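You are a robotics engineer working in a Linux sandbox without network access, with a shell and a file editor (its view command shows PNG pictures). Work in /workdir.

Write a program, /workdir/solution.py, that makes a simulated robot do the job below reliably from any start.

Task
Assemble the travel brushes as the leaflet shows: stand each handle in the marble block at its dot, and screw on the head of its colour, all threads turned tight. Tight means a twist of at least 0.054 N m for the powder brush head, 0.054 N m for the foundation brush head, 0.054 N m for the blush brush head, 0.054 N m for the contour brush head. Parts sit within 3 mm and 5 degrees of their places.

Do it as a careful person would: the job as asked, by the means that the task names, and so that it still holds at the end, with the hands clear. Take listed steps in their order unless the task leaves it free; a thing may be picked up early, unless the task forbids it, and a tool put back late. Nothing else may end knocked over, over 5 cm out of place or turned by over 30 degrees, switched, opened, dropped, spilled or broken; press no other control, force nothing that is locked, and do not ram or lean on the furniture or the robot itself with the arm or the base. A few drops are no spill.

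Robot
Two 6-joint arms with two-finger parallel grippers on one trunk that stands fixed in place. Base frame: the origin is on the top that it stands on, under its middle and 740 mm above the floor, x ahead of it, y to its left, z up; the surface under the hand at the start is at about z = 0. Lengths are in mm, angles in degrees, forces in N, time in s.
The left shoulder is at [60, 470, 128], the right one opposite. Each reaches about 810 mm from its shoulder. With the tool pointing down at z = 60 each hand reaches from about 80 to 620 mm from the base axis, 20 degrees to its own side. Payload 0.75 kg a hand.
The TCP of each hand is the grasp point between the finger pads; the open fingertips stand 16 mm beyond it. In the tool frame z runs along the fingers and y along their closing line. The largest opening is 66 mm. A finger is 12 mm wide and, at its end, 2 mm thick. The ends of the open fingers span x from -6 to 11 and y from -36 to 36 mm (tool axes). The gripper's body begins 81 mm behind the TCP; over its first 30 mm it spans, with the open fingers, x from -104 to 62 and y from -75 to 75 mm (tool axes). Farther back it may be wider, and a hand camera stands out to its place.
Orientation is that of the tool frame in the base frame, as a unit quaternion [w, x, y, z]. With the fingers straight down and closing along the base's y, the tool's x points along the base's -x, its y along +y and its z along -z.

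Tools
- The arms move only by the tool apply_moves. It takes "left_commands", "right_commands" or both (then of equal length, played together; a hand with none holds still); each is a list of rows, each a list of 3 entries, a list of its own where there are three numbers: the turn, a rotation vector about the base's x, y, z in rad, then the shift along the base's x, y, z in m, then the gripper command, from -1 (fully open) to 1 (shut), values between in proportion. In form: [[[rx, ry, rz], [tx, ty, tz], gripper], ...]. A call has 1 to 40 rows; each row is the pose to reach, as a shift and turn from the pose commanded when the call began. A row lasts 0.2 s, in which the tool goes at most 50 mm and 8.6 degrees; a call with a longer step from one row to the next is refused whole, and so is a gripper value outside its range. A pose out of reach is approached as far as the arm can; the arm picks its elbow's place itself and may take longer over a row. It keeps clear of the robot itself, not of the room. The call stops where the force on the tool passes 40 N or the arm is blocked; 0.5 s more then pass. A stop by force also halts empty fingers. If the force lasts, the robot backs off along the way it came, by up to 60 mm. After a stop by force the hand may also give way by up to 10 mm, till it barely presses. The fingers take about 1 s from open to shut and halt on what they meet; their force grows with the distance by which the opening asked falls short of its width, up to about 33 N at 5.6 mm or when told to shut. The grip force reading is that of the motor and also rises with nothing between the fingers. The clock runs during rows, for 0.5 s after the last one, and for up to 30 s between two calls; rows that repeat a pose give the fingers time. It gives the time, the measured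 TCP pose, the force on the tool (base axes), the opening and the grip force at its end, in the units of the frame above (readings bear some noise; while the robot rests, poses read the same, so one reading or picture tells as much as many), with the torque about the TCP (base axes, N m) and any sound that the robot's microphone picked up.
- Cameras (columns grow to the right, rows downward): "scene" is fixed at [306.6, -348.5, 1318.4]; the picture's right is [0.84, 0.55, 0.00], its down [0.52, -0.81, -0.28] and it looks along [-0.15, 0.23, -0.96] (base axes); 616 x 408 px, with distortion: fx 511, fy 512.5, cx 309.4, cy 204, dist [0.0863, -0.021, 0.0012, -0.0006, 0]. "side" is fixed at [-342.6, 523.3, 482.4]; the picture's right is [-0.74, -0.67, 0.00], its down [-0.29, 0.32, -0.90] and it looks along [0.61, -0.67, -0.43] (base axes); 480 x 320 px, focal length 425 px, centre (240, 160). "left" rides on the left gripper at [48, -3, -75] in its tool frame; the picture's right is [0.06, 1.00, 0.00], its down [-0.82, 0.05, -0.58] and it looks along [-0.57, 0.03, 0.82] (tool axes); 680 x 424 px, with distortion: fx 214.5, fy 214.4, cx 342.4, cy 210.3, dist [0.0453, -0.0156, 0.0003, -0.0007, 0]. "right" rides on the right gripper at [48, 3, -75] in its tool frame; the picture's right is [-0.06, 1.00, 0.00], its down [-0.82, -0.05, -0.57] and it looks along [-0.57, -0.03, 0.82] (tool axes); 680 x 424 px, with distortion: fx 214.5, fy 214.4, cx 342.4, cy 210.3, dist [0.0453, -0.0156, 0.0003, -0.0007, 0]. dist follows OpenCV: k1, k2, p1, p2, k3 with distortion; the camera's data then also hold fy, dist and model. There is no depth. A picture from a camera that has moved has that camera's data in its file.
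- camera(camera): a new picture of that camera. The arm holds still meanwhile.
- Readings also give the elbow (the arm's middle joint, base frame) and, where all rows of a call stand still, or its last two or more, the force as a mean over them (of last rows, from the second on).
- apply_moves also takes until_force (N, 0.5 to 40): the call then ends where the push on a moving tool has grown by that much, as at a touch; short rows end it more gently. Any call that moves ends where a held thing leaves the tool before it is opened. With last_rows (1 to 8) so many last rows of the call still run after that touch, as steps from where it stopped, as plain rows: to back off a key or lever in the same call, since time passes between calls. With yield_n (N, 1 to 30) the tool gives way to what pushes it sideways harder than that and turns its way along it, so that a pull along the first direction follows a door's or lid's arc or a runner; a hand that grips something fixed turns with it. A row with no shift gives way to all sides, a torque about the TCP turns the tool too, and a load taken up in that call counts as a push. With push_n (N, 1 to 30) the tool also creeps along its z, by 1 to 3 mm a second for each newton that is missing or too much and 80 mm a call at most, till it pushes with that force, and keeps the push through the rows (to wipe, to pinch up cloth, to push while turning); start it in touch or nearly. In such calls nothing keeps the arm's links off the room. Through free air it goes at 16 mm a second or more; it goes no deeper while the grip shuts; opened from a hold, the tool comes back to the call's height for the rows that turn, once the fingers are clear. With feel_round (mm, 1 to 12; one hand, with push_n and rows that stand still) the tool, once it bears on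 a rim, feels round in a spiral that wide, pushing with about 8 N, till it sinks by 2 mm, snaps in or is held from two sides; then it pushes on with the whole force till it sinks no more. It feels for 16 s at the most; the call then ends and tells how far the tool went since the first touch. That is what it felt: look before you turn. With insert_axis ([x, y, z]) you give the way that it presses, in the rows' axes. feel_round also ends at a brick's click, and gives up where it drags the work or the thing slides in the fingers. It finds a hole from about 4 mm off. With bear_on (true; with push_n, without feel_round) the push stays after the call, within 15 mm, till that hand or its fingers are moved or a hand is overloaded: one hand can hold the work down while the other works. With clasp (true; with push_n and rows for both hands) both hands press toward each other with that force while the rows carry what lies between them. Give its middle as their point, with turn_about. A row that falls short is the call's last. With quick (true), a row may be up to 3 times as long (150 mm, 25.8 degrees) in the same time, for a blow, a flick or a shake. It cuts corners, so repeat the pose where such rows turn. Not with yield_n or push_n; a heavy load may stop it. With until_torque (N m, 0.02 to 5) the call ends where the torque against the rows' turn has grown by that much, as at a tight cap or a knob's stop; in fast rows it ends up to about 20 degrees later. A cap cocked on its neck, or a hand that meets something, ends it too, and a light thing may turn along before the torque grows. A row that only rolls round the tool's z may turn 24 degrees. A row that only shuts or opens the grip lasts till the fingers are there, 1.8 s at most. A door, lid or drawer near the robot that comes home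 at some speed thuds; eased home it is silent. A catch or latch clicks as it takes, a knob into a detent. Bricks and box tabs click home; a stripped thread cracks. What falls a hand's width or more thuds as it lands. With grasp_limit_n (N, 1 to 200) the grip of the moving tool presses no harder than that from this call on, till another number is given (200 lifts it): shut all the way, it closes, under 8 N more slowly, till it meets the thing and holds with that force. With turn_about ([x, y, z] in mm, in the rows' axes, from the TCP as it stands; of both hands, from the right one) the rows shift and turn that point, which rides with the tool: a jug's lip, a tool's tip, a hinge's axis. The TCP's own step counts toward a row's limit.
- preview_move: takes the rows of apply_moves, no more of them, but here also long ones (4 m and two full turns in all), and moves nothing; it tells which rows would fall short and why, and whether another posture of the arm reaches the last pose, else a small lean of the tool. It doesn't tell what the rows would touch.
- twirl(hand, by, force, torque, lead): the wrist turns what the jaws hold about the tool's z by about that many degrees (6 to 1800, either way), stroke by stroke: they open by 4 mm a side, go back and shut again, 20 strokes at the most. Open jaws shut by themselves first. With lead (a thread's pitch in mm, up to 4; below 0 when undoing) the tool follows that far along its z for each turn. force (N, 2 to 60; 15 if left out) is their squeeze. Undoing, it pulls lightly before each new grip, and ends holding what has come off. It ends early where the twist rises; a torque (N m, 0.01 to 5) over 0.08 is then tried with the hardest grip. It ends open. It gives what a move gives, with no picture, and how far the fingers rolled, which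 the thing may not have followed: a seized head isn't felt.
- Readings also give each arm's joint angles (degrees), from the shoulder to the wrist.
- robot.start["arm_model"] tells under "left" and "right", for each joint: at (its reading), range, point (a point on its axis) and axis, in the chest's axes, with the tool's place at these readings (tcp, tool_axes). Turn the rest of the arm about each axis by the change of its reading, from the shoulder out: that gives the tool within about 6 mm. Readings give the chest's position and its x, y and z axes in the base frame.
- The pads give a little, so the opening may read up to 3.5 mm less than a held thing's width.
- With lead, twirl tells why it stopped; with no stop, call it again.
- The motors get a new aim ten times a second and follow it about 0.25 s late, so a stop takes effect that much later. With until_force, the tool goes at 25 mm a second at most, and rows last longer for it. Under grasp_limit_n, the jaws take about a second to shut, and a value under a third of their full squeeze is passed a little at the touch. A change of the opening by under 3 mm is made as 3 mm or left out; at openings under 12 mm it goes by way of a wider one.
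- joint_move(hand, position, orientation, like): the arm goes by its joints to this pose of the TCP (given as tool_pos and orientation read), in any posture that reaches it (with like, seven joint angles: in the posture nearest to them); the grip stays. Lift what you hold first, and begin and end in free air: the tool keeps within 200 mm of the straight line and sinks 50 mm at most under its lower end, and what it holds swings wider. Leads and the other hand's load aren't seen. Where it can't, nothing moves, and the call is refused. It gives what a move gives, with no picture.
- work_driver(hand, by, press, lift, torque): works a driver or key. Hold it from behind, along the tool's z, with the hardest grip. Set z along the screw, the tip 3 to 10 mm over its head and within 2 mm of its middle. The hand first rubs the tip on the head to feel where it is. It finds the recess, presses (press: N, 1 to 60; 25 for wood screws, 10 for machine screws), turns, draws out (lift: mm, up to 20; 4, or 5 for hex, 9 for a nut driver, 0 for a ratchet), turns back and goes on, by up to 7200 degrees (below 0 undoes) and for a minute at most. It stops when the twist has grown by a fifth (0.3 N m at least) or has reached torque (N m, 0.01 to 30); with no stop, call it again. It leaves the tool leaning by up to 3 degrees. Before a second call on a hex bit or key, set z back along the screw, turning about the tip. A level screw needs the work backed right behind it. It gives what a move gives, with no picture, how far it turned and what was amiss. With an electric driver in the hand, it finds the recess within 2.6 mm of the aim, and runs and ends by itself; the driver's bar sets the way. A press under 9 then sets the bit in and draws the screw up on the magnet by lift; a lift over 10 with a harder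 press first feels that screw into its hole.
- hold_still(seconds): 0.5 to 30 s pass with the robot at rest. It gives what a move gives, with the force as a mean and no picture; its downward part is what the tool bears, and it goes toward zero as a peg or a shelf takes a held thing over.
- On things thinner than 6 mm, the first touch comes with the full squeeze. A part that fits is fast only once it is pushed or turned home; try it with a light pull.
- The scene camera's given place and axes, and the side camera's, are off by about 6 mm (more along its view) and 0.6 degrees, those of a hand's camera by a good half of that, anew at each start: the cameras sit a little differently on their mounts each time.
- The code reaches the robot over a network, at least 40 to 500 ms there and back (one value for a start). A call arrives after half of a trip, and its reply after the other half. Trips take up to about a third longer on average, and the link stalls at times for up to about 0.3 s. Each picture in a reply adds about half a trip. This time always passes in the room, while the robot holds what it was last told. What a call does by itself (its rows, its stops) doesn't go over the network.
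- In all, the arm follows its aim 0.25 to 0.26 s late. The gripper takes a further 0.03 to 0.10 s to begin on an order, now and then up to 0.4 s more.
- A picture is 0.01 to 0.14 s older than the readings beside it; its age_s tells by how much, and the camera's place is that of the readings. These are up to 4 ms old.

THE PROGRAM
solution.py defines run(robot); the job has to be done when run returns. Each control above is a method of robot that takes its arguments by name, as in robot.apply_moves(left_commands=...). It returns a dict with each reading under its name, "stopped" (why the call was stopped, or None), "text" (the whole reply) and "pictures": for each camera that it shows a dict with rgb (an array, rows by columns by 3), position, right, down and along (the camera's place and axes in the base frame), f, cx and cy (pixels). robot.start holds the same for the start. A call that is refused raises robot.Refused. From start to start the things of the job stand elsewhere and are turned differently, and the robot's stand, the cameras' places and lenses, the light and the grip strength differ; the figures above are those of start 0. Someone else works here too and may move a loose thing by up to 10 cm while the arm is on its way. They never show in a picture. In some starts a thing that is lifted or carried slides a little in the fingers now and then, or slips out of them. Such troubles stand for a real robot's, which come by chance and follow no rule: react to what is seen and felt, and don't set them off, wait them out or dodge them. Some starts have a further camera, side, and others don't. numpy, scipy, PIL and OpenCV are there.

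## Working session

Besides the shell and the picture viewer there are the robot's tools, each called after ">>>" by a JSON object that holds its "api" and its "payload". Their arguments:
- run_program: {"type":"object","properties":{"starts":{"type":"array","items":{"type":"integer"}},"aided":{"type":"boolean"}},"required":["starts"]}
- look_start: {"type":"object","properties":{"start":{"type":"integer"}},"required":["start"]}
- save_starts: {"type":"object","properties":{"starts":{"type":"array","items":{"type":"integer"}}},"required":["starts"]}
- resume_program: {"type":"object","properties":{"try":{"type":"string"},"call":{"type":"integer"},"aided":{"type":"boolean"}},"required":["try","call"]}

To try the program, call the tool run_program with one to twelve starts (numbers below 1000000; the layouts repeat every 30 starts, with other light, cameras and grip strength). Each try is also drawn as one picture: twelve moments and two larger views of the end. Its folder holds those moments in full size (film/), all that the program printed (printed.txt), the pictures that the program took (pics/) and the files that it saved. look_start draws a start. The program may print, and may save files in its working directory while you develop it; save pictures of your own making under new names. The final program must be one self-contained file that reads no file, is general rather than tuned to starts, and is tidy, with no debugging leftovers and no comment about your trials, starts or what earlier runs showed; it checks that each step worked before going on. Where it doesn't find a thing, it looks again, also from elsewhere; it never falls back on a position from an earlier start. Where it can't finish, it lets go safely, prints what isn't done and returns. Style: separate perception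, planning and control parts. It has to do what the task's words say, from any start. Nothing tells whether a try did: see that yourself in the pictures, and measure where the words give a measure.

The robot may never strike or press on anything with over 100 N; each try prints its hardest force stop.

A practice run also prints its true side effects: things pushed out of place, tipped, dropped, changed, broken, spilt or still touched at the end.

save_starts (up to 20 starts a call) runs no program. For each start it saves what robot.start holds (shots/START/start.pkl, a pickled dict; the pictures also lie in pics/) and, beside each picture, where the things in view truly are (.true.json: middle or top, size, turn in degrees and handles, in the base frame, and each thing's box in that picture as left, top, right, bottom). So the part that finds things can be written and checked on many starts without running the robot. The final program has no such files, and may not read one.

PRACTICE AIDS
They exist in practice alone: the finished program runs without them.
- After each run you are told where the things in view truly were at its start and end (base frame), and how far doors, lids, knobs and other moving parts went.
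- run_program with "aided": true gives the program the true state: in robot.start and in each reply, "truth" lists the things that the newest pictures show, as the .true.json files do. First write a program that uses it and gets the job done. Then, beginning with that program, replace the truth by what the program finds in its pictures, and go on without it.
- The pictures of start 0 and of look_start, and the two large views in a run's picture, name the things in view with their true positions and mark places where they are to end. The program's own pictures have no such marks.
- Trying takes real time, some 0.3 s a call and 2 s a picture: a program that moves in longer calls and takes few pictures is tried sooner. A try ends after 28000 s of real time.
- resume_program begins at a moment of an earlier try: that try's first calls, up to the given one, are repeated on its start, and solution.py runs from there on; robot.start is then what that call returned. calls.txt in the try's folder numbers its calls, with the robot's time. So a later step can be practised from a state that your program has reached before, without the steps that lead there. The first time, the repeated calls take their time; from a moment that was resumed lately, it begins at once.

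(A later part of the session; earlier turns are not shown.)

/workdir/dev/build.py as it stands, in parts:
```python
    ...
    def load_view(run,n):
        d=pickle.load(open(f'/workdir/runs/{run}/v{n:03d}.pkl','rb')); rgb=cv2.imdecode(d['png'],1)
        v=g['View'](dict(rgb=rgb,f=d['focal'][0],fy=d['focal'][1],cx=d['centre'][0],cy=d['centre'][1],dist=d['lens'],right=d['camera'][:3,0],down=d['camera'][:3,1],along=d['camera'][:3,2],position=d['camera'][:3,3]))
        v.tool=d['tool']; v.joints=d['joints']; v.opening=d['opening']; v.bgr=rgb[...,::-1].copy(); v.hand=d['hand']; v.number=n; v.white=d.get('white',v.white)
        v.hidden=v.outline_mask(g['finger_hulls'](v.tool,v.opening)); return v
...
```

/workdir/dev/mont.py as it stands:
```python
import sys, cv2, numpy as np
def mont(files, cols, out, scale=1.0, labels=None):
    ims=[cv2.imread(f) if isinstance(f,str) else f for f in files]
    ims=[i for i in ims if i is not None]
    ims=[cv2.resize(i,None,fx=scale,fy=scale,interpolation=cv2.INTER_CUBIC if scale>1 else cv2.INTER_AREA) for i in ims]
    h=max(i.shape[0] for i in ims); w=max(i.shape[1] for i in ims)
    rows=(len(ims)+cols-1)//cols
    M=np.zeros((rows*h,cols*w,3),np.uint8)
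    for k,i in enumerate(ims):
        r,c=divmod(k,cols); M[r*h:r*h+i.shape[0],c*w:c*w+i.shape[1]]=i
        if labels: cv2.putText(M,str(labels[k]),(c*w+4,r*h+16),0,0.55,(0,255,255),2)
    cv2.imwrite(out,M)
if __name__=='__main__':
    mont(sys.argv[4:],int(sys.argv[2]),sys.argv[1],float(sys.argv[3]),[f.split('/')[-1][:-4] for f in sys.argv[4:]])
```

>>> {"api": "run_program", "payload": {"starts": [1,3,6,11,13,17,19,20,24,28], "aided": true}}

```text
start 1: the program ran to its end; ended at 124 s after 47 calls; force stops 0; side effects: none; picture: runs/009_start1/film.png
truly, at the start (base frame, mm): marble block middle [252.0, -60.0, 18.0], turned 108.0 degrees; pink brush handle middle [275.0, 193.0, 19.0], turned -80.0 degrees; teal brush handle middle [260.0, 282.0, 19.0], turned -80.0 degrees; black brush handle middle [283.0, 149.0, 19.0], turned -80.0 degrees; purple brush handle middle [267.0, 238.0, 19.0], turned -80.0 degrees; powder brush head middle [354.0, -323.0, 33.0], turned -87.0 degrees; foundation brush head middle [281.0, -246.0, 30.0], turned -87.0 degrees; blush brush head middle [351.0, -243.0, 29.0], turned -87.0 degrees; contour brush head middle [285.0, -326.0, 26.0], turned -87.0 degrees; leaflet middle [526.0, -160.0, 133.0], turned -87.0 degrees; brush head tray middle [318.0, -285.0, 6.0], turned -87.0 degrees; handle tray middle [273.0, 216.0, 6.0], turned -80.0 degrees; lilac pyjama shorts middle [339.0, 474.0, 34.0], its own corners (two of the hem, then the upper outer ends) [[329.0, 428.0, 1.0], [458.0, 437.0, 1.0], [457.0, 541.0, 5.0], [309.0, 567.0, 2.0]], the middle of its top edge [415.0, 494.0, 1.0], 18% lying open
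truly, at the end (base frame, mm): marble block middle [252.0, -60.0, 18.0], turned 108.0 degrees; pink brush handle middle [275.0, 193.0, 19.0], turned -80.0 degrees; teal brush handle middle [260.0, 282.0, 19.0], turned -80.0 degrees; black brush handle middle [283.0, 149.0, 19.0], turned -80.0 degrees; purple brush handle middle [267.0, 238.0, 19.0], turned -80.0 degrees; powder brush head middle [354.0, -323.0, 33.0], turned -87.0 degrees; foundation brush head middle [281.0, -246.0, 30.0], turned -87.0 degrees; blush brush head middle [351.0, -243.0, 29.0], turned -87.0 degrees; contour brush head middle [285.0, -326.0, 26.0], turned -87.0 degrees; lilac pyjama shorts middle [339.0, 474.0, 34.0], its own corners (two of the hem, then the upper outer ends) [[329.0, 428.0, 1.0], [458.0, 437.0, 1.0], [457.0, 541.0, 5.0], [309.0, 567.0, 2.0]], the middle of its top edge [415.0, 494.0, 1.0], 18% lying open; brush head tray middle [318.0, -285.0, 6.0], turned -87.0 degrees; handle tray middle [273.0, 216.0, 6.0], turned -80.0 degrees; leaflet middle [526.0, -160.0, 133.0], turned -87.0 degrees

start 3: the program ran to its end; ended at 94 s after 41 calls; force stops 0; side effects: none; picture: runs/009_start3/film.png
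truly, at the start (base frame, mm): marble block middle [206.0, 140.0, 18.0], turned -179.0 degrees; pink brush handle middle [215.0, 282.0, 19.0], turned -84.0 degrees; teal brush handle middle [206.0, 372.0, 19.0], turned -84.0 degrees; black brush handle middle [220.0, 238.0, 19.0], turned -84.0 degrees; purple brush handle middle [211.0, 327.0, 19.0], turned -84.0 degrees; powder brush head middle [293.0, -266.0, 33.0], turned -81.0 degrees; foundation brush head middle [211.0, -198.0, 30.0], turned -81.0 degrees; blush brush head middle [280.0, -187.0, 29.0], turned -81.0 degrees; contour brush head middle [224.0, -277.0, 26.0], turned -81.0 degrees; leaflet middle [531.0, -35.0, 133.0], turned -88.0 degrees; handle tray middle [214.0, 305.0, 6.0], turned -84.0 degrees; brush head tray middle [252.0, -232.0, 6.0], turned -81.0 degrees; lilac pyjama shorts middle [289.0, 574.0, 34.0], its own corners (two of the hem, then the upper outer ends) [[279.0, 528.0, 1.0], [408.0, 537.0, 1.0], [407.0, 642.0, 5.0], [259.0, 667.0, 2.0]], the middle of its top edge [365.0, 594.0, 1.0], 18% lying open
truly, at the end (base frame, mm): marble block middle [206.0, 140.0, 18.0], turned -179.0 degrees; pink brush handle middle [215.0, 282.0, 19.0], turned -84.0 degrees; teal brush handle middle [206.0, 372.0, 19.0], turned -84.0 degrees; black brush handle middle [220.0, 238.0, 19.0], turned -84.0 degrees; purple brush handle middle [211.0, 327.0, 19.0], turned -84.0 degrees; powder brush head middle [293.0, -266.0, 33.0], turned -81.0 degrees; foundation brush head middle [211.0, -198.0, 30.0], turned -81.0 degrees; blush brush head middle [280.0, -187.0, 29.0], turned -81.0 degrees; contour brush head middle [224.0, -277.0, 26.0], turned -81.0 degrees; handle tray middle [214.0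, 305.0, 6.0], turned -84.0 degrees; brush head tray middle [252.0, -232.0, 6.0], turned -81.0 degrees; lilac pyjama shorts middle [289.0, 574.0, 34.0], its own corners (two of the hem, then the upper outer ends) [[279.0, 528.0, 1.0], [408.0, 537.0, 1.0], [407.0, 642.0, 5.0], [259.0, 667.0, 2.0]], the middle of its top edge [365.0, 594.0, 1.0], 18% lying open; leaflet middle [531.0, -35.0, 133.0], turned -88.0 degrees

start 6: the program ran to its end; ended at 104 s after 46 calls; force stops 0; side effects: none; picture: runs/009_start6/film.png
truly, at the start (base frame, mm): marble block middle [223.0, 38.0, 18.0], turned 72.0 degrees; pink brush handle middle [208.0, 289.0, 19.0], turned -107.0 degrees; teal brush handle middle [234.0, 375.0, 19.0], turned -107.0 degrees; black brush handle middle [195.0, 246.0, 19.0], turned -107.0 degrees; purple brush handle middle [221.0, 332.0, 19.0], turned -107.0 degrees; powder brush head middle [285.0, -230.0, 33.0], turned -90.0 degrees; foundation brush head middle [215.0, -150.0, 30.0], turned -90.0 degrees; blush brush head middle [285.0, -150.0, 29.0], turned -90.0 degrees; contour brush head middle [215.0, -230.0, 26.0], turned -90.0 degrees; leaflet middle [482.0, 43.0, 133.0], turned -79.0 degrees; brush head tray middle [250.0, -190.0, 6.0], turned -90.0 degrees; handle tray middle [216.0, 310.0, 6.0], turned -107.0 degrees; lilac pyjama shorts middle [289.0, 574.0, 34.0], its own corners (two of the hem, then the upper outer ends) [[279.0, 528.0, 1.0], [408.0, 537.0, 1.0], [407.0, 641.0, 5.0], [259.0, 667.0, 2.0]], the middle of its top edge [365.0, 594.0, 1.0], 18% lying open
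truly, at the end (base frame, mm): marble block middle [223.0, 38.0, 18.0], turned 72.0 degrees; pink brush handle middle [208.0, 289.0, 19.0], turned -107.0 degrees; teal brush handle middle [234.0, 375.0, 19.0], turned -107.0 degrees; black brush handle middle [195.0, 246.0, 19.0], turned -107.0 degrees; purple brush handle middle [221.0, 332.0, 19.0], turned -107.0 degrees; powder brush head middle [285.0, -230.0, 33.0], turned -90.0 degrees; foundation brush head middle [215.0, -150.0, 30.0], turned -90.0 degrees; blush brush head middle [285.0, -150.0, 29.0], turned -90.0 degrees; contour brush head middle [215.0, -230.0, 26.0], turned -90.0 degrees; handle tray middle [216.0, 310.0, 6.0], turned -107.0 degrees; lilac pyjama shorts middle [289.0, 574.0, 34.0], its own corners (two of the hem, then the upper outer ends) [[279.0, 528.0, 1.0], [408.0, 537.0, 1.0], [407.0, 641.0, 5.0], [259.0, 667.0, 2.0]], the middle of its top edge [365.0, 594.0, 1.0], 18% lying open; brush head tray middle [250.0, -190.0, 6.0], turned -90.0 degrees; leaflet middle [482.0, 43.0, 133.0], turned -79.0 degrees

start 11: the program ran to its end; ended at 110 s after 47 calls; force stops 0; side effects: none; picture: runs/009_start11/film.png
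truly, at the start (base frame, mm): marble block middle [230.0, -13.0, 18.0], turned -168.0 degrees; pink brush handle middle [195.0, 189.0, 19.0], turned -94.0 degrees; teal brush handle middle [201.0, 279.0, 19.0], turned -94.0 degrees; black brush handle middle [191.0, 144.0, 19.0], turned -94.0 degrees; purple brush handle middle [198.0, 234.0, 19.0], turned -94.0 degrees; powder brush head middle [287.0, -359.0, 33.0], turned -97.0 degrees; foundation brush head middle [227.0, -271.0, 30.0], turned -97.0 degrees; blush brush head middle [297.0, -280.0, 29.0], turned -97.0 degrees; contour brush head middle [218.0, -350.0, 26.0], turned -97.0 degrees; leaflet middle [522.0, -30.0, 133.0], turned -79.0 degrees; brush head tray middle [257.0, -315.0, 6.0], turned -97.0 degrees; handle tray middle [198.0, 211.0, 6.0], turned -94.0 degrees; lilac pyjama shorts middle [289.0, 474.0, 34.0], its own corners (two of the hem, then the upper outer ends) [[279.0, 428.0, 1.0], [408.0, 437.0, 1.0], [407.0, 541.0, 5.0], [259.0, 567.0, 2.0]], the middle of its top edge [365.0, 494.0, 1.0], 18% lying open
truly, at the end (base frame, mm): marble block middle [230.0, -13.0, 18.0], turned -168.0 degrees; pink brush handle middle [195.0, 189.0, 19.0], turned -94.0 degrees; teal brush handle middle [201.0, 279.0, 19.0], turned -94.0 degrees; black brush handle middle [191.0, 144.0, 19.0], turned -94.0 degrees; purple brush handle middle [198.0, 234.0, 19.0], turned -94.0 degrees; powder brush head middle [287.0, -359.0, 33.0], turned -97.0 degrees; foundation brush head middle [227.0, -271.0, 30.0], turned -97.0 degrees; blush brush head middle [297.0, -280.0, 29.0], turned -97.0 degrees; contour brush head middle [218.0, -350.0, 26.0], turned -97.0 degrees; lilac pyjama shorts middle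 [289.0, 474.0, 34.0], its own corners (two of the hem, then the upper outer ends) [[279.0, 428.0, 1.0], [408.0, 437.0, 1.0], [407.0, 541.0, 5.0], [259.0, 567.0, 2.0]], the middle of its top edge [365.0, 494.0, 1.0], 18% lying open; brush head tray middle [257.0, -315.0, 6.0], turned -97.0 degrees; handle tray middle [198.0, 211.0, 6.0], turned -94.0 degrees; leaflet middle [522.0, -30.0, 133.0], turned -79.0 degrees

start 13: the program ran to its end; ended at 97 s after 46 calls; force stops 0; side effects: none; picture: runs/009_start13/film.png
truly, at the start (base frame, mm): marble block middle [272.0, 22.0, 18.0], turned 171.0 degrees; pink brush handle middle [299.0, 282.0, 19.0], turned -94.0 degrees; teal brush handle middle [305.0, 372.0, 19.0], turned -94.0 degrees; black brush handle middle [296.0, 237.0, 19.0], turned -94.0 degrees; purple brush handle middle [302.0, 327.0, 19.0], turned -94.0 degrees; powder brush head middle [348.0, -188.0, 33.0], turned -87.0 degrees; foundation brush head middle [275.0, -111.0, 30.0], turned -87.0 degrees; blush brush head middle [345.0, -108.0, 29.0], turned -87.0 degrees; contour brush head middle [279.0, -191.0, 26.0], turned -87.0 degrees; leaflet middle [517.0, 20.0, 133.0], turned -87.0 degrees; brush head tray middle [312.0, -150.0, 6.0], turned -87.0 degrees; handle tray middle [302.0, 305.0, 6.0], turned -94.0 degrees
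truly, at the end (base frame, mm): marble block middle [272.0, 22.0, 18.0], turned 171.0 degrees; pink brush handle middle [299.0, 282.0, 19.0], turned -94.0 degrees; teal brush handle middle [305.0, 372.0, 19.0], turned -94.0 degrees; black brush handle middle [296.0, 237.0, 19.0], turned -94.0 degrees; purple brush handle middle [302.0, 327.0, 19.0], turned -94.0 degrees; powder brush head middle [348.0, -188.0, 33.0], turned -87.0 degrees; foundation brush head middle [275.0, -111.0, 30.0], turned -87.0 degrees; blush brush head middle [345.0, -108.0, 29.0], turned -87.0 degrees; contour brush head middle [279.0, -191.0, 26.0], turned -87.0 degrees; handle tray middle [302.0, 305.0, 6.0], turned -94.0 degrees; lilac pyjama shorts middle [339.0, 574.0, 34.0], its own corners (two of the hem, then the upper outer ends) [[329.0, 528.0, 1.0], [458.0, 537.0, 1.0], [457.0, 642.0, 5.0], [309.0, 667.0, 2.0]], the middle of its top edge [415.0, 594.0, 1.0], 18% lying open; brush head tray middle [312.0, -150.0, 6.0], turned -87.0 degrees; leaflet middle [517.0, 20.0, 133.0], turned -87.0 degrees

start 17: the program ran to its end; ended at 103 s after 46 calls; force stops 0; side effects: none; picture: runs/009_start17/film.png
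truly, at the start (base frame, mm): marble block middle [283.0, 44.0, 18.0], turned 53.0 degrees; pink brush handle middle [278.0, 278.0, 19.0], turned -98.0 degrees; teal brush handle middle [291.0, 367.0, 19.0], turned -98.0 degrees; black brush handle middle [272.0, 233.0, 19.0], turned -98.0 degrees; purple brush handle middle [284.0, 322.0, 19.0], turned -98.0 degrees; powder brush head middle [344.0, -205.0, 33.0], turned -90.0 degrees; foundation brush head middle [274.0, -125.0, 30.0], turned -90.0 degrees; blush brush head middle [344.0, -125.0, 29.0], turned -90.0 degrees; contour brush head middle [274.0, -205.0, 26.0], turned -90.0 degrees; brush head tray middle [309.0, -165.0, 6.0], turned -90.0 degrees; handle tray middle [283.0, 300.0, 6.0], turned -98.0 degrees; leaflet middle [563.0, 90.0, 133.0], turned -104.0 degrees; lilac pyjama shorts middle [339.0, 574.0, 34.0], its own corners (two of the hem, then the upper outer ends) [[329.0, 528.0, 1.0], [458.0, 537.0, 1.0], [457.0, 641.0, 5.0], [309.0, 667.0, 2.0]], the middle of its top edge [415.0, 594.0, 1.0], 18% lying open
truly, at the end (base frame, mm): marble block middle [283.0, 44.0, 18.0], turned 53.0 degrees; pink brush handle middle [278.0, 278.0, 19.0], turned -98.0 degrees; teal brush handle middle [291.0, 367.0, 19.0], turned -98.0 degrees; black brush handle middle [272.0, 233.0, 19.0], turned -98.0 degrees; purple brush handle middle [284.0, 322.0, 19.0], turned -98.0 degrees; powder brush head middle [344.0, -205.0, 33.0], turned -90.0 degrees; foundation brush head middle [274.0, -125.0, 30.0], turned -90.0 degrees; blush brush head middle [344.0, -125.0, 29.0], turned -90.0 degrees; contour brush head middle [274.0, -205.0, 26.0], turned -90.0 degrees; handle tray middle [283.0, 300.0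, 6.0], turned -98.0 degrees; lilac pyjama shorts middle [339.0, 574.0, 34.0], its own corners (two of the hem, then the upper outer ends) [[329.0, 528.0, 1.0], [458.0, 537.0, 1.0], [457.0, 641.0, 5.0], [309.0, 667.0, 2.0]], the middle of its top edge [415.0, 594.0, 1.0], 18% lying open; brush head tray middle [309.0, -165.0, 6.0], turned -90.0 degrees; leaflet middle [563.0, 90.0, 133.0], turned -104.0 degrees

start 19: the program ran to its end; ended at 125 s after 47 calls; force stops 0; side effects: none; picture: runs/009_start19/film.png
truly, at the start (base frame, mm): marble block middle [294.0, -58.0, 18.0], turned -64.0 degrees; pink brush handle middle [253.0, 176.0, 19.0], turned -108.0 degrees; teal brush handle middle [281.0, 261.0, 19.0], turned -108.0 degrees; black brush handle middle [240.0, 133.0, 19.0], turned -108.0 degrees; purple brush handle middle [267.0, 218.0, 19.0], turned -108.0 degrees; powder brush head middle [343.0, -342.0, 33.0], turned -95.0 degrees; foundation brush head middle [281.0, -256.0, 30.0], turned -95.0 degrees; blush brush head middle [350.0, -262.0, 29.0], turned -95.0 degrees; contour brush head middle [274.0, -336.0, 26.0], turned -95.0 degrees; brush head tray middle [312.0, -299.0, 6.0], turned -95.0 degrees; handle tray middle [262.0, 197.0, 6.0], turned -108.0 degrees; leaflet middle [558.0, -123.0, 133.0], turned -91.0 degrees; lilac pyjama shorts middle [339.0, 474.0, 34.0], its own corners (two of the hem, then the upper outer ends) [[329.0, 428.0, 1.0], [458.0, 437.0, 1.0], [457.0, 541.0, 5.0], [309.0, 567.0, 2.0]], the middle of its top edge [415.0, 494.0, 1.0], 18% lying open
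truly, at the end (base frame, mm): marble block middle [294.0, -58.0, 18.0], turned -64.0 degrees; pink brush handle middle [253.0, 176.0, 19.0], turned -108.0 degrees; teal brush handle middle [281.0, 261.0, 19.0], turned -108.0 degrees; black brush handle middle [240.0, 133.0, 19.0], turned -108.0 degrees; purple brush handle middle [267.0, 218.0, 19.0], turned -108.0 degrees; powder brush head middle [343.0, -342.0, 33.0], turned -95.0 degrees; foundation brush head middle [281.0, -256.0, 30.0], turned -95.0 degrees; blush brush head middle [350.0, -262.0, 29.0], turned -95.0 degrees; contour brush head middle [274.0, -336.0, 26.0], turned -95.0 degrees; lilac pyjama shorts middle [339.0, 474.0, 34.0], its own corners (two of the hem, then the upper outer ends) [[329.0, 428.0, 1.0], [458.0, 437.0, 1.0], [457.0, 541.0, 5.0], [309.0, 567.0, 2.0]], the middle of its top edge [415.0, 494.0, 1.0], 18% lying open; brush head tray middle [312.0, -299.0, 6.0], turned -95.0 degrees; handle tray middle [262.0, 197.0, 6.0], turned -108.0 degrees; leaflet middle [558.0, -123.0, 133.0], turned -91.0 degrees

start 20: the program ran to its end; ended at 86 s after 44 calls; force stops 0; side effects: none; picture: runs/009_start20/film.png
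truly, at the start (base frame, mm): marble block middle [209.0, -31.0, 18.0], turned 16.0 degrees; pink brush handle middle [197.0, 183.0, 19.0], turned -121.0 degrees; teal brush handle middle [243.0, 260.0, 19.0], turned -121.0 degrees; black brush handle middle [173.0, 144.0, 19.0], turned -121.0 degrees; purple brush handle middle [220.0, 221.0, 19.0], turned -121.0 degrees; powder brush head middle [291.0, -310.0, 33.0], turned -83.0 degrees; foundation brush head middle [211.0, -240.0, 30.0], turned -83.0 degrees; blush brush head middle [280.0, -231.0, 29.0], turned -83.0 degrees; contour brush head middle [221.0, -319.0, 26.0], turned -83.0 degrees; handle tray middle [210.0, 201.0, 6.0], turned -121.0 degrees; leaflet middle [476.0, -81.0, 133.0], turned -98.0 degrees; brush head tray middle [251.0, -275.0, 6.0], turned -83.0 degrees; lilac pyjama shorts middle [289.0, 474.0, 34.0], its own corners (two of the hem, then the upper outer ends) [[279.0, 428.0, 1.0], [408.0, 437.0, 1.0], [407.0, 541.0, 5.0], [259.0, 567.0, 2.0]], the middle of its top edge [365.0, 494.0, 1.0], 18% lying open
truly, at the end (base frame, mm): marble block middle [209.0, -31.0, 18.0], turned 16.0 degrees; pink brush handle middle [197.0, 183.0, 19.0], turned -121.0 degrees; teal brush handle middle [243.0, 260.0, 19.0], turned -121.0 degrees; black brush handle middle [173.0, 144.0, 19.0], turned -121.0 degrees; purple brush handle middle [220.0, 221.0, 19.0], turned -121.0 degrees; powder brush head middle [291.0, -310.0, 33.0], turned -83.0 degrees; foundation brush head middle [211.0, -240.0, 30.0], turned -83.0 degrees; blush brush head middle [280.0, -231.0, 29.0], turned -83.0 degrees; contour brush head middle [221.0, -319.0, 26.0], turned -83.0 degrees; lilac pyjama shorts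 middle [289.0, 474.0, 34.0], its own corners (two of the hem, then the upper outer ends) [[279.0, 428.0, 1.0], [408.0, 437.0, 1.0], [407.0, 541.0, 5.0], [259.0, 567.0, 2.0]], the middle of its top edge [365.0, 494.0, 1.0], 18% lying open; brush head tray middle [251.0, -275.0, 6.0], turned -83.0 degrees; handle tray middle [210.0, 201.0, 6.0], turned -121.0 degrees; leaflet middle [476.0, -81.0, 133.0], turned -98.0 degrees

start 24: the program ran to its end; ended at 104 s after 46 calls; force stops 0; side effects: none; picture: runs/009_start24/film.png
truly, at the start (base frame, mm): marble block middle [264.0, -64.0, 18.0], turned -84.0 degrees; pink brush handle middle [217.0, 191.0, 19.0], turned -91.0 degrees; teal brush handle middle [218.0, 281.0, 19.0], turned -91.0 degrees; black brush handle middle [216.0, 146.0, 19.0], turned -91.0 degrees; purple brush handle middle [217.0, 236.0, 19.0], turned -91.0 degrees; powder brush head middle [290.0, -336.0, 33.0], turned -92.0 degrees; foundation brush head middle [222.0, -254.0, 30.0], turned -92.0 degrees; blush brush head middle [292.0, -257.0, 29.0], turned -92.0 degrees; contour brush head middle [220.0, -334.0, 26.0], turned -92.0 degrees; brush head tray middle [256.0, -295.0, 6.0], turned -92.0 degrees; leaflet middle [538.0, -151.0, 133.0], turned -80.0 degrees; handle tray middle [218.0, 213.0, 6.0], turned -91.0 degrees
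truly, at the end (base frame, mm): marble block middle [264.0, -64.0, 18.0], turned -84.0 degrees; pink brush handle middle [217.0, 191.0, 19.0], turned -91.0 degrees; teal brush handle middle [218.0, 281.0, 19.0], turned -91.0 degrees; black brush handle middle [216.0, 146.0, 19.0], turned -91.0 degrees; purple brush handle middle [217.0, 236.0, 19.0], turned -91.0 degrees; powder brush head middle [290.0, -336.0, 33.0], turned -92.0 degrees; foundation brush head middle [222.0, -254.0, 30.0], turned -92.0 degrees; blush brush head middle [292.0, -257.0, 29.0], turned -92.0 degrees; contour brush head middle [220.0, -334.0, 26.0], turned -92.0 degrees; lilac pyjama shorts middle [289.0, 474.0, 34.0], its own corners (two of the hem, then the upper outer ends) [[279.0, 428.0, 1.0], [408.0, 437.0, 1.0], [407.0, 542.0, 5.0], [259.0, 567.0, 2.0]], the middle of its top edge [365.0, 494.0, 1.0], 18% lying open; brush head tray middle [256.0, -295.0, 6.0], turned -92.0 degrees; handle tray middle [218.0, 213.0, 6.0], turned -91.0 degrees; leaflet middle [538.0, -151.0, 133.0], turned -80.0 degrees

start 28: the program ran to its end; ended at 98 s after 45 calls; force stops 0; side effects: none; picture: runs/009_start28/film.png
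truly, at the start (base frame, mm): marble block middle [205.0, 106.0, 18.0], turned 4.0 degrees; pink brush handle middle [235.0, 294.0, 19.0], turned -88.0 degrees; teal brush handle middle [232.0, 384.0, 19.0], turned -88.0 degrees; black brush handle middle [237.0, 249.0, 19.0], turned -88.0 degrees; purple brush handle middle [233.0, 339.0, 19.0], turned -88.0 degrees; powder brush head middle [295.0, -245.0, 33.0], turned -85.0 degrees; foundation brush head middle [218.0, -171.0, 30.0], turned -85.0 degrees; blush brush head middle [288.0, -165.0, 29.0], turned -85.0 degrees; contour brush head middle [225.0, -251.0, 26.0], turned -85.0 degrees; handle tray middle [236.0, 317.0, 6.0], turned -88.0 degrees; brush head tray middle [257.0, -208.0, 6.0], turned -85.0 degrees; leaflet middle [549.0, 83.0, 133.0], turned -92.0 degrees; lilac pyjama shorts middle [289.0, 574.0, 34.0], its own corners (two of the hem, then the upper outer ends) [[279.0, 528.0, 1.0], [408.0, 537.0, 1.0], [407.0, 641.0, 5.0], [259.0, 667.0, 2.0]], the middle of its top edge [365.0, 594.0, 1.0], 18% lying open
truly, at the end (base frame, mm): marble block middle [205.0, 106.0, 18.0], turned 4.0 degrees; pink brush handle middle [235.0, 294.0, 19.0], turned -88.0 degrees; teal brush handle middle [232.0, 384.0, 19.0], turned -88.0 degrees; black brush handle middle [237.0, 249.0, 19.0], turned -88.0 degrees; purple brush handle middle [233.0, 339.0, 19.0], turned -88.0 degrees; powder brush head middle [295.0, -245.0, 33.0], turned -85.0 degrees; foundation brush head middle [218.0, -171.0, 30.0], turned -85.0 degrees; blush brush head middle [288.0, -165.0, 29.0], turned -85.0 degrees; contour brush head middle [225.0, -251.0, 26.0], turned -85.0 degrees; handle tray middle [236.0, 317.0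, 6.0], turned -88.0 degrees; brush head tray middle [257.0, -208.0, 6.0], turned -85.0 degrees; lilac pyjama shorts middle [289.0, 574.0, 34.0], its own corners (two of the hem, then the upper outer ends) [[279.0, 528.0, 1.0], [408.0, 537.0, 1.0], [407.0, 641.0, 5.0], [259.0, 667.0, 2.0]], the middle of its top edge [365.0, 594.0, 1.0], 18% lying open; leaflet middle [549.0, 83.0, 133.0], turned -92.0 degrees
```

```bash
cd /workdir
for s in 1 3 6 11 13 17 19 20 24 28; do echo "== $s"; grep -E "calibration|leaflet|STOP|None|False" runs/009_start$s/log.txt | tail -4 | sed 's/array//g; s/  */ /g' | cut -c1-330; done; grep -E "white|block|fingers" runs/009_start17/log.txt | cut -c1-200
```

```text
== 1
36 calibration [([-0. , -0.43, 0.11, 1.42, 1.95, 0.33, 0.04, 0.01, 0.29, -0.05, -0.01, -0.02]), ([ 0., 0., -0., 0., -0., -0., -0., -0., -0., 0., -0., -0.])] [[240.43 -63.19 1.88]] [0.91 0.57 0.82 0.56 0.96 0.3 ]
68 calibration [([-0.53, -0.55, 0.22, 1.37, 1.97, -0.04, 0.05, 0.01, 0.22, 0.02, 0.07, -0.04]), ([ 0.8 , -0.39, -0.14, -1.59, 1.62, -0.56, 0.03, -0. , 0.17, 0.22, -0.01, -0.01])] [[245.27 -60.91 1.88]] [0.93 0.59 0.86 0.74 0.91 0.35 0.67 0.38 1.64 0.43 0.28 0.47]
73 leaflet [ 422. -160. 0.05] 0.48
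84 survey left 250 250 135 False
== 3
26 calibration [([-0. , -0.76, 0.69, 3.58, -0.33, 3.7 , -0. , 0.03, 0.32, -0.11, -0.01, 0.07]), ([-0., 0., -0., 0., -0., 0., -0., -0., 0., -0., 0., -0.])] [[196.37 131.28 3.15]] [0.59 0.52 0.85 1.11 0.55]
43 calibration [([-1.31, -1.15, 1.03, 3.55, -0.25, 3.24, 0.02, 0.02, 0.31, -0.02, 0.03, 0.04]), ([-0.26, -0.27, 0.34, -0.69, 2.23, -1.22, 0.03, -0. , -0.02, -0.05, -0.04, 0.07])] [[203.13 136.56 3.16]] [0.6 0.62 0.88 1.11 0.54 0.29 0.48 0.35 0.88]
48 leaflet [438. -38. 0.06] 0.44
58 survey left 250 250 135 False
== 6
29 calibration [([-0. , -0.23, 0.36, 0.36, 1.5 , -0.31, 0.02, 0. , 0.18, 0.01, 0.17, -0.1 ]), ([-0., -0., 0., 0., 0., 0., 0., 0., -0., -0., 0., -0.])] [[213.81 38.02 1.25]] [0.55 0.46 0.73 0.31 1.02 0.16]
56 calibration [([ 0.07, -0.42, 0.53, 0.37, 1.47, -0.48, 0.03, 0. , 0.14, 0.04, 0.2 , -0.1 ]), ([ 0.13, -0.41, -0.07, -0.09, 2.46, -0.37, 0.05, 0. , 0.24, 0.1 , 0.27, -0.07])] [[212.91 38.45 1.24]] [0.57 0.45 0.7 0.23 1.06 0.18 0.65 0.8 1.37 0.63 1.02 0.3 ]
61 leaflet [377. 22. 0.2] 0.42
67 survey left 250 250 135 False
== 11
31 calibration [([ 0. , 1.18, -0.28, -1.81, -2.63, 1.13, -0.08, 0. , 0.07, 0. , -0.07, 0.3 ]), ([ 0., 0., 0., -0., -0., -0., -0., 0., 0., -0., -0., 0.])] [[241.91 -15.21 -2.93]] [0.87 1.04 0.72 0.85 0.8 0.75]
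57 calibration [([ 0.25, 0.86, -0.03, -1.81, -2.62, 1.04, -0.06, 0. , 0.01, 0.06, -0.05, 0.28]), ([-0.54, 0.38, 0.08, -0.54, -1.27, 1.14, -0.01, -0.01, -0.04, 0.06, -0.08, 0.05])] [[239.37 -14.83 -2.93]] [0.75 1.11 0.79 0.95 0.84 0.84 0.37 0.82 0.65 0.57 0.99 0.21]
62 leaflet [434. -48. 0.19] 0.44
72 survey left 250 250 135 False
== 13
28 calibration [([-0. , 0.43, 0.14, -1.76, -1.07, 1.27, -0.07, -0. , 0.11, 0.16, -0.14, 0.15]), ([ 0., 0., 0., -0., 0., -0., 0., -0., -0., -0., 0., -0.])] [[278.2 22.86 3. ]] [0.7 1.19 1.23 1.19 1.32 1. ]
52 calibration [([ 0.25, 0.13, 0.39, -1.77, -1.07, 1.11, -0.05, -0. , 0.05, 0.21, -0.1 , 0.14]), ([ 0.35, 0.57, -0.47, -1.28, -0.26, 0.24, -0.03, -0.01, 0.08, 0.32, -0. , 0.05])] [[275.7 23.01 2.99]] [0.75 1.24 1.3 1.2 1.32 1. 0.39 0.95 0.65 0.61 1.38 0.65]
56 leaflet [422. 14. 0.06] 0.42
62 survey left 250 250 135 False
== 17
30 calibration [([ 0. , 0.05, -0.17, -0.63, -1.43, 0.33, -0.04, -0. , 0.19, 0.06, -0.06, 0.16]), ([ 0., -0., -0., -0., -0., 0., -0., 0., 0., -0., 0., 0.])] [[289.82 44.1 0.93]] [0.43 0.88 0.98 0.76 0.66 0.53]
55 calibration [([ 0.93, -0.4 , 0.16, -0.57, -1.42, -0.05, -0.01, -0. , 0.17, 0.14, -0. , 0.11]), ([ 0.78, 0.12, 0.04, -2.73, 0.88, -0.07, 0.01, -0.01, -0.03, 0.02, -0.08, 0.07])] [[281.63 41.83 0.91]] [0.52 0.94 0.91 0.78 0.74 0.62 0.73 1.13 0.84 0.95 1.18 0.96]
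60 leaflet [468. 108. -0.24] 0.46
66 survey left 250 250 135 False
== 19
36 calibration [([ 0. , -0.9 , 0.22, 3.5 , 1.26, 4.78, 0.05, 0. , 0.2 , 0.06, 0. , -0.16]), ([ 0., 0., -0., 0., 0., -0., 0., -0., 0., -0., -0., -0.])] [[279.65 -65.46 -1.13]] [0.76 0.72 1.12 1.05 1.62 1.05]
68 calibration [([-2.31, -0.98, 0.25, 3.42, 1.3 , 4.39, 0.06, -0. , 0.16, 0.1 , 0.08, -0.18]), ([ 0.58, 0.01, -0.35, -0.61, -2.47, -0.41, 0.01, 0. , 0.06, 0.16, -0.13, 0.13])] [[301.14 -55.63 -1.1 ]] [0.89 0.73 1.21 0.93 1.58 1.04 0.72 0.97 1.03 0.6 1.18 1.18]
73 leaflet [ 468. -116. 0.] 0.42
84 survey left 250 250 135 False
== 20
49 calibration [([ 0.41, -0.6 , 0.2 , 1.33, -0.99, 0.04, 0.05, -0.01, 0.12, 0.04, 0.08, -0.07]), ([-1.85, -0.85, 0.91, 1.93, 3.05, 0.46, 0.01, 0. , -0.13, 0.13, -0.03, 0.15])] [[204.58 -32.78 0.26]] [0.66 0.7 0.32 0.44 0.68 0.9 0.84 0.85 0.79 1.9 0.64 1.18]
54 leaflet [374. -66. -0.16] 0.48
59 survey left 250 250 135 False
82 survey right 280 -240 170 False
== 24
30 calibration [([ 0. , -0.04, -0.5 , -1.59, -5.63, -2.69, 0.03, 0. , 0.16, 0.17, 0.17, -0.01]), ([ 0., 0., -0., 0., 0., 0., -0., -0., -0., -0., 0., 0.])] [[289.93 -61.9 -1.47]] [0.54 0.63 1.99 0.89 1.08 1.01]
58 calibration [([ 1.63, -0.01, -0.54, -1.58, -5.62, -2.55, 0.03, 0. , 0.19, 0.14, 0.13, -0. ]), ([-2.92, -0.34, 0.11, 2.26, 1.68, 4. , 0.01, -0. , -0.11, -0.01, -0.01, 0.02])] [[274.7 -68.37 -1.5 ]] [0.62 0.64 1.97 0.93 1.06 1.02 0.85 0.51 1.55 0.57 1.17 1.22]
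62 leaflet [ 449. -178. 0.13] 0.42
68 survey left 250 250 135 False
== 28
25 calibration [([ 0. , -0.03, -0.21, -0.46, -0.43, 0.75, 0.02, 0. , 0.16, -0.06, 0.11, 0.01]), ([ 0., 0., -0., 0., -0., -0., -0., -0., 0., 0., -0., -0.])] [[207.4 106.54 0.06]] [0.44 0.45 0.84 1.08 0.74]
49 calibration [([-0.76, -0.4 , 0.08, -0.44, -0.31, 0.01, 0.04, -0.01, 0.1 , 0.04, 0.16, -0.03]), ([-0.75, 0.45, 0.27, 1.18, -1.93, 3.36, -0.07, 0.01, -0.09, -0.13, 0.08, 0.21])] [[211.34 110.48 0.06]] [0.63 0.58 0.89 1.02 0.72 0.85 0.55 0.48 0.96 0.92 0.6 ]
53 leaflet [457. 90. -0.05] 0.44
63 survey left 250 250 135 False
4  fingers 1.0 [ 47.2   -3.95 -71.89]
8  fingers 0.95 [ 45.37   4.   -75.19]
12  block (196, 0.98, array([280.2 ,  50.36,  29.62]), np.float64(52.9))
15  block (184, 0.98, array([281.91,  51.59,  32.3 ]), np.float64(53.2))
18  block (155, 0.99, array([281.8 ,  49.76,  33.51]), np.float64(53.1))
23  block (178, 0.94, array([283.35,  49.01,  30.68]), np.float64(53.2))
28  block (174, 0.97, array([282.49,  52.95,  31.27]), np.float64(53.7))
30  block (179, 0.93, array([282.78,  51.34,  32.84]), np.float64(53.4))
30  white [1.11 1.   0.85 1.11 1.   0.85 1.11 1.   0.85 1.11 1.   0.85 1.11 1.   0.85 1.1  1.   0.85]
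37  block (193, 0.96, array([278.3 ,  52.53,  44.41]), np.float64(50.7))
40  block (189, 0.94, array([275.61,  50.63,  39.91]), np.float64(51.5))
44  block (181, 0.96, array([279.61,  51.25,  43.25]), np.float64(51.1))
48  block (132, 0.88, array([284.67,  44.71,  41.55]), np.float64(49.7))
52  block (128, 0.91, array([275.03,  48.85,  36.85]), np.float64(51.5))
55  block (169, 0.91, array([277.91,  48.76,  39.44]), np.float64(51.1))
55  white [1.08 1.   0.92 1.08 1.   0.91 1.08 1.   0.92 1.08 1.   0.91 1.08 1.   0.92 1.08 1.   0.91]
```

```bash
cd /workdir && cat > /tmp/z.py <<'E'
import sys; sys.path.insert(0,'/workdir/dev')
from tools import *
ims=[];lab=[]
for s in (1,3,6,11,13,17,19,20,24,28):
    run=f'009_start{s}'; n=len(glob.glob(f'runs/{run}/v*.pkl'))
    vs=[load_view(run,k) for k in range(n-4,n+1)]
    L=[v for v in vs if v.hand=='left'][-2]; R=[v for v in vs if v.hand=='right'][0]
    for v in (L,R): ims.append(v.bgr[0:220,140:540]); lab.append(f'{s}:{v.number}')
mont(ims,4,'view/m.png',1.1,lab)
E
python3 /tmp/z.py
```

```text
(no output)
```

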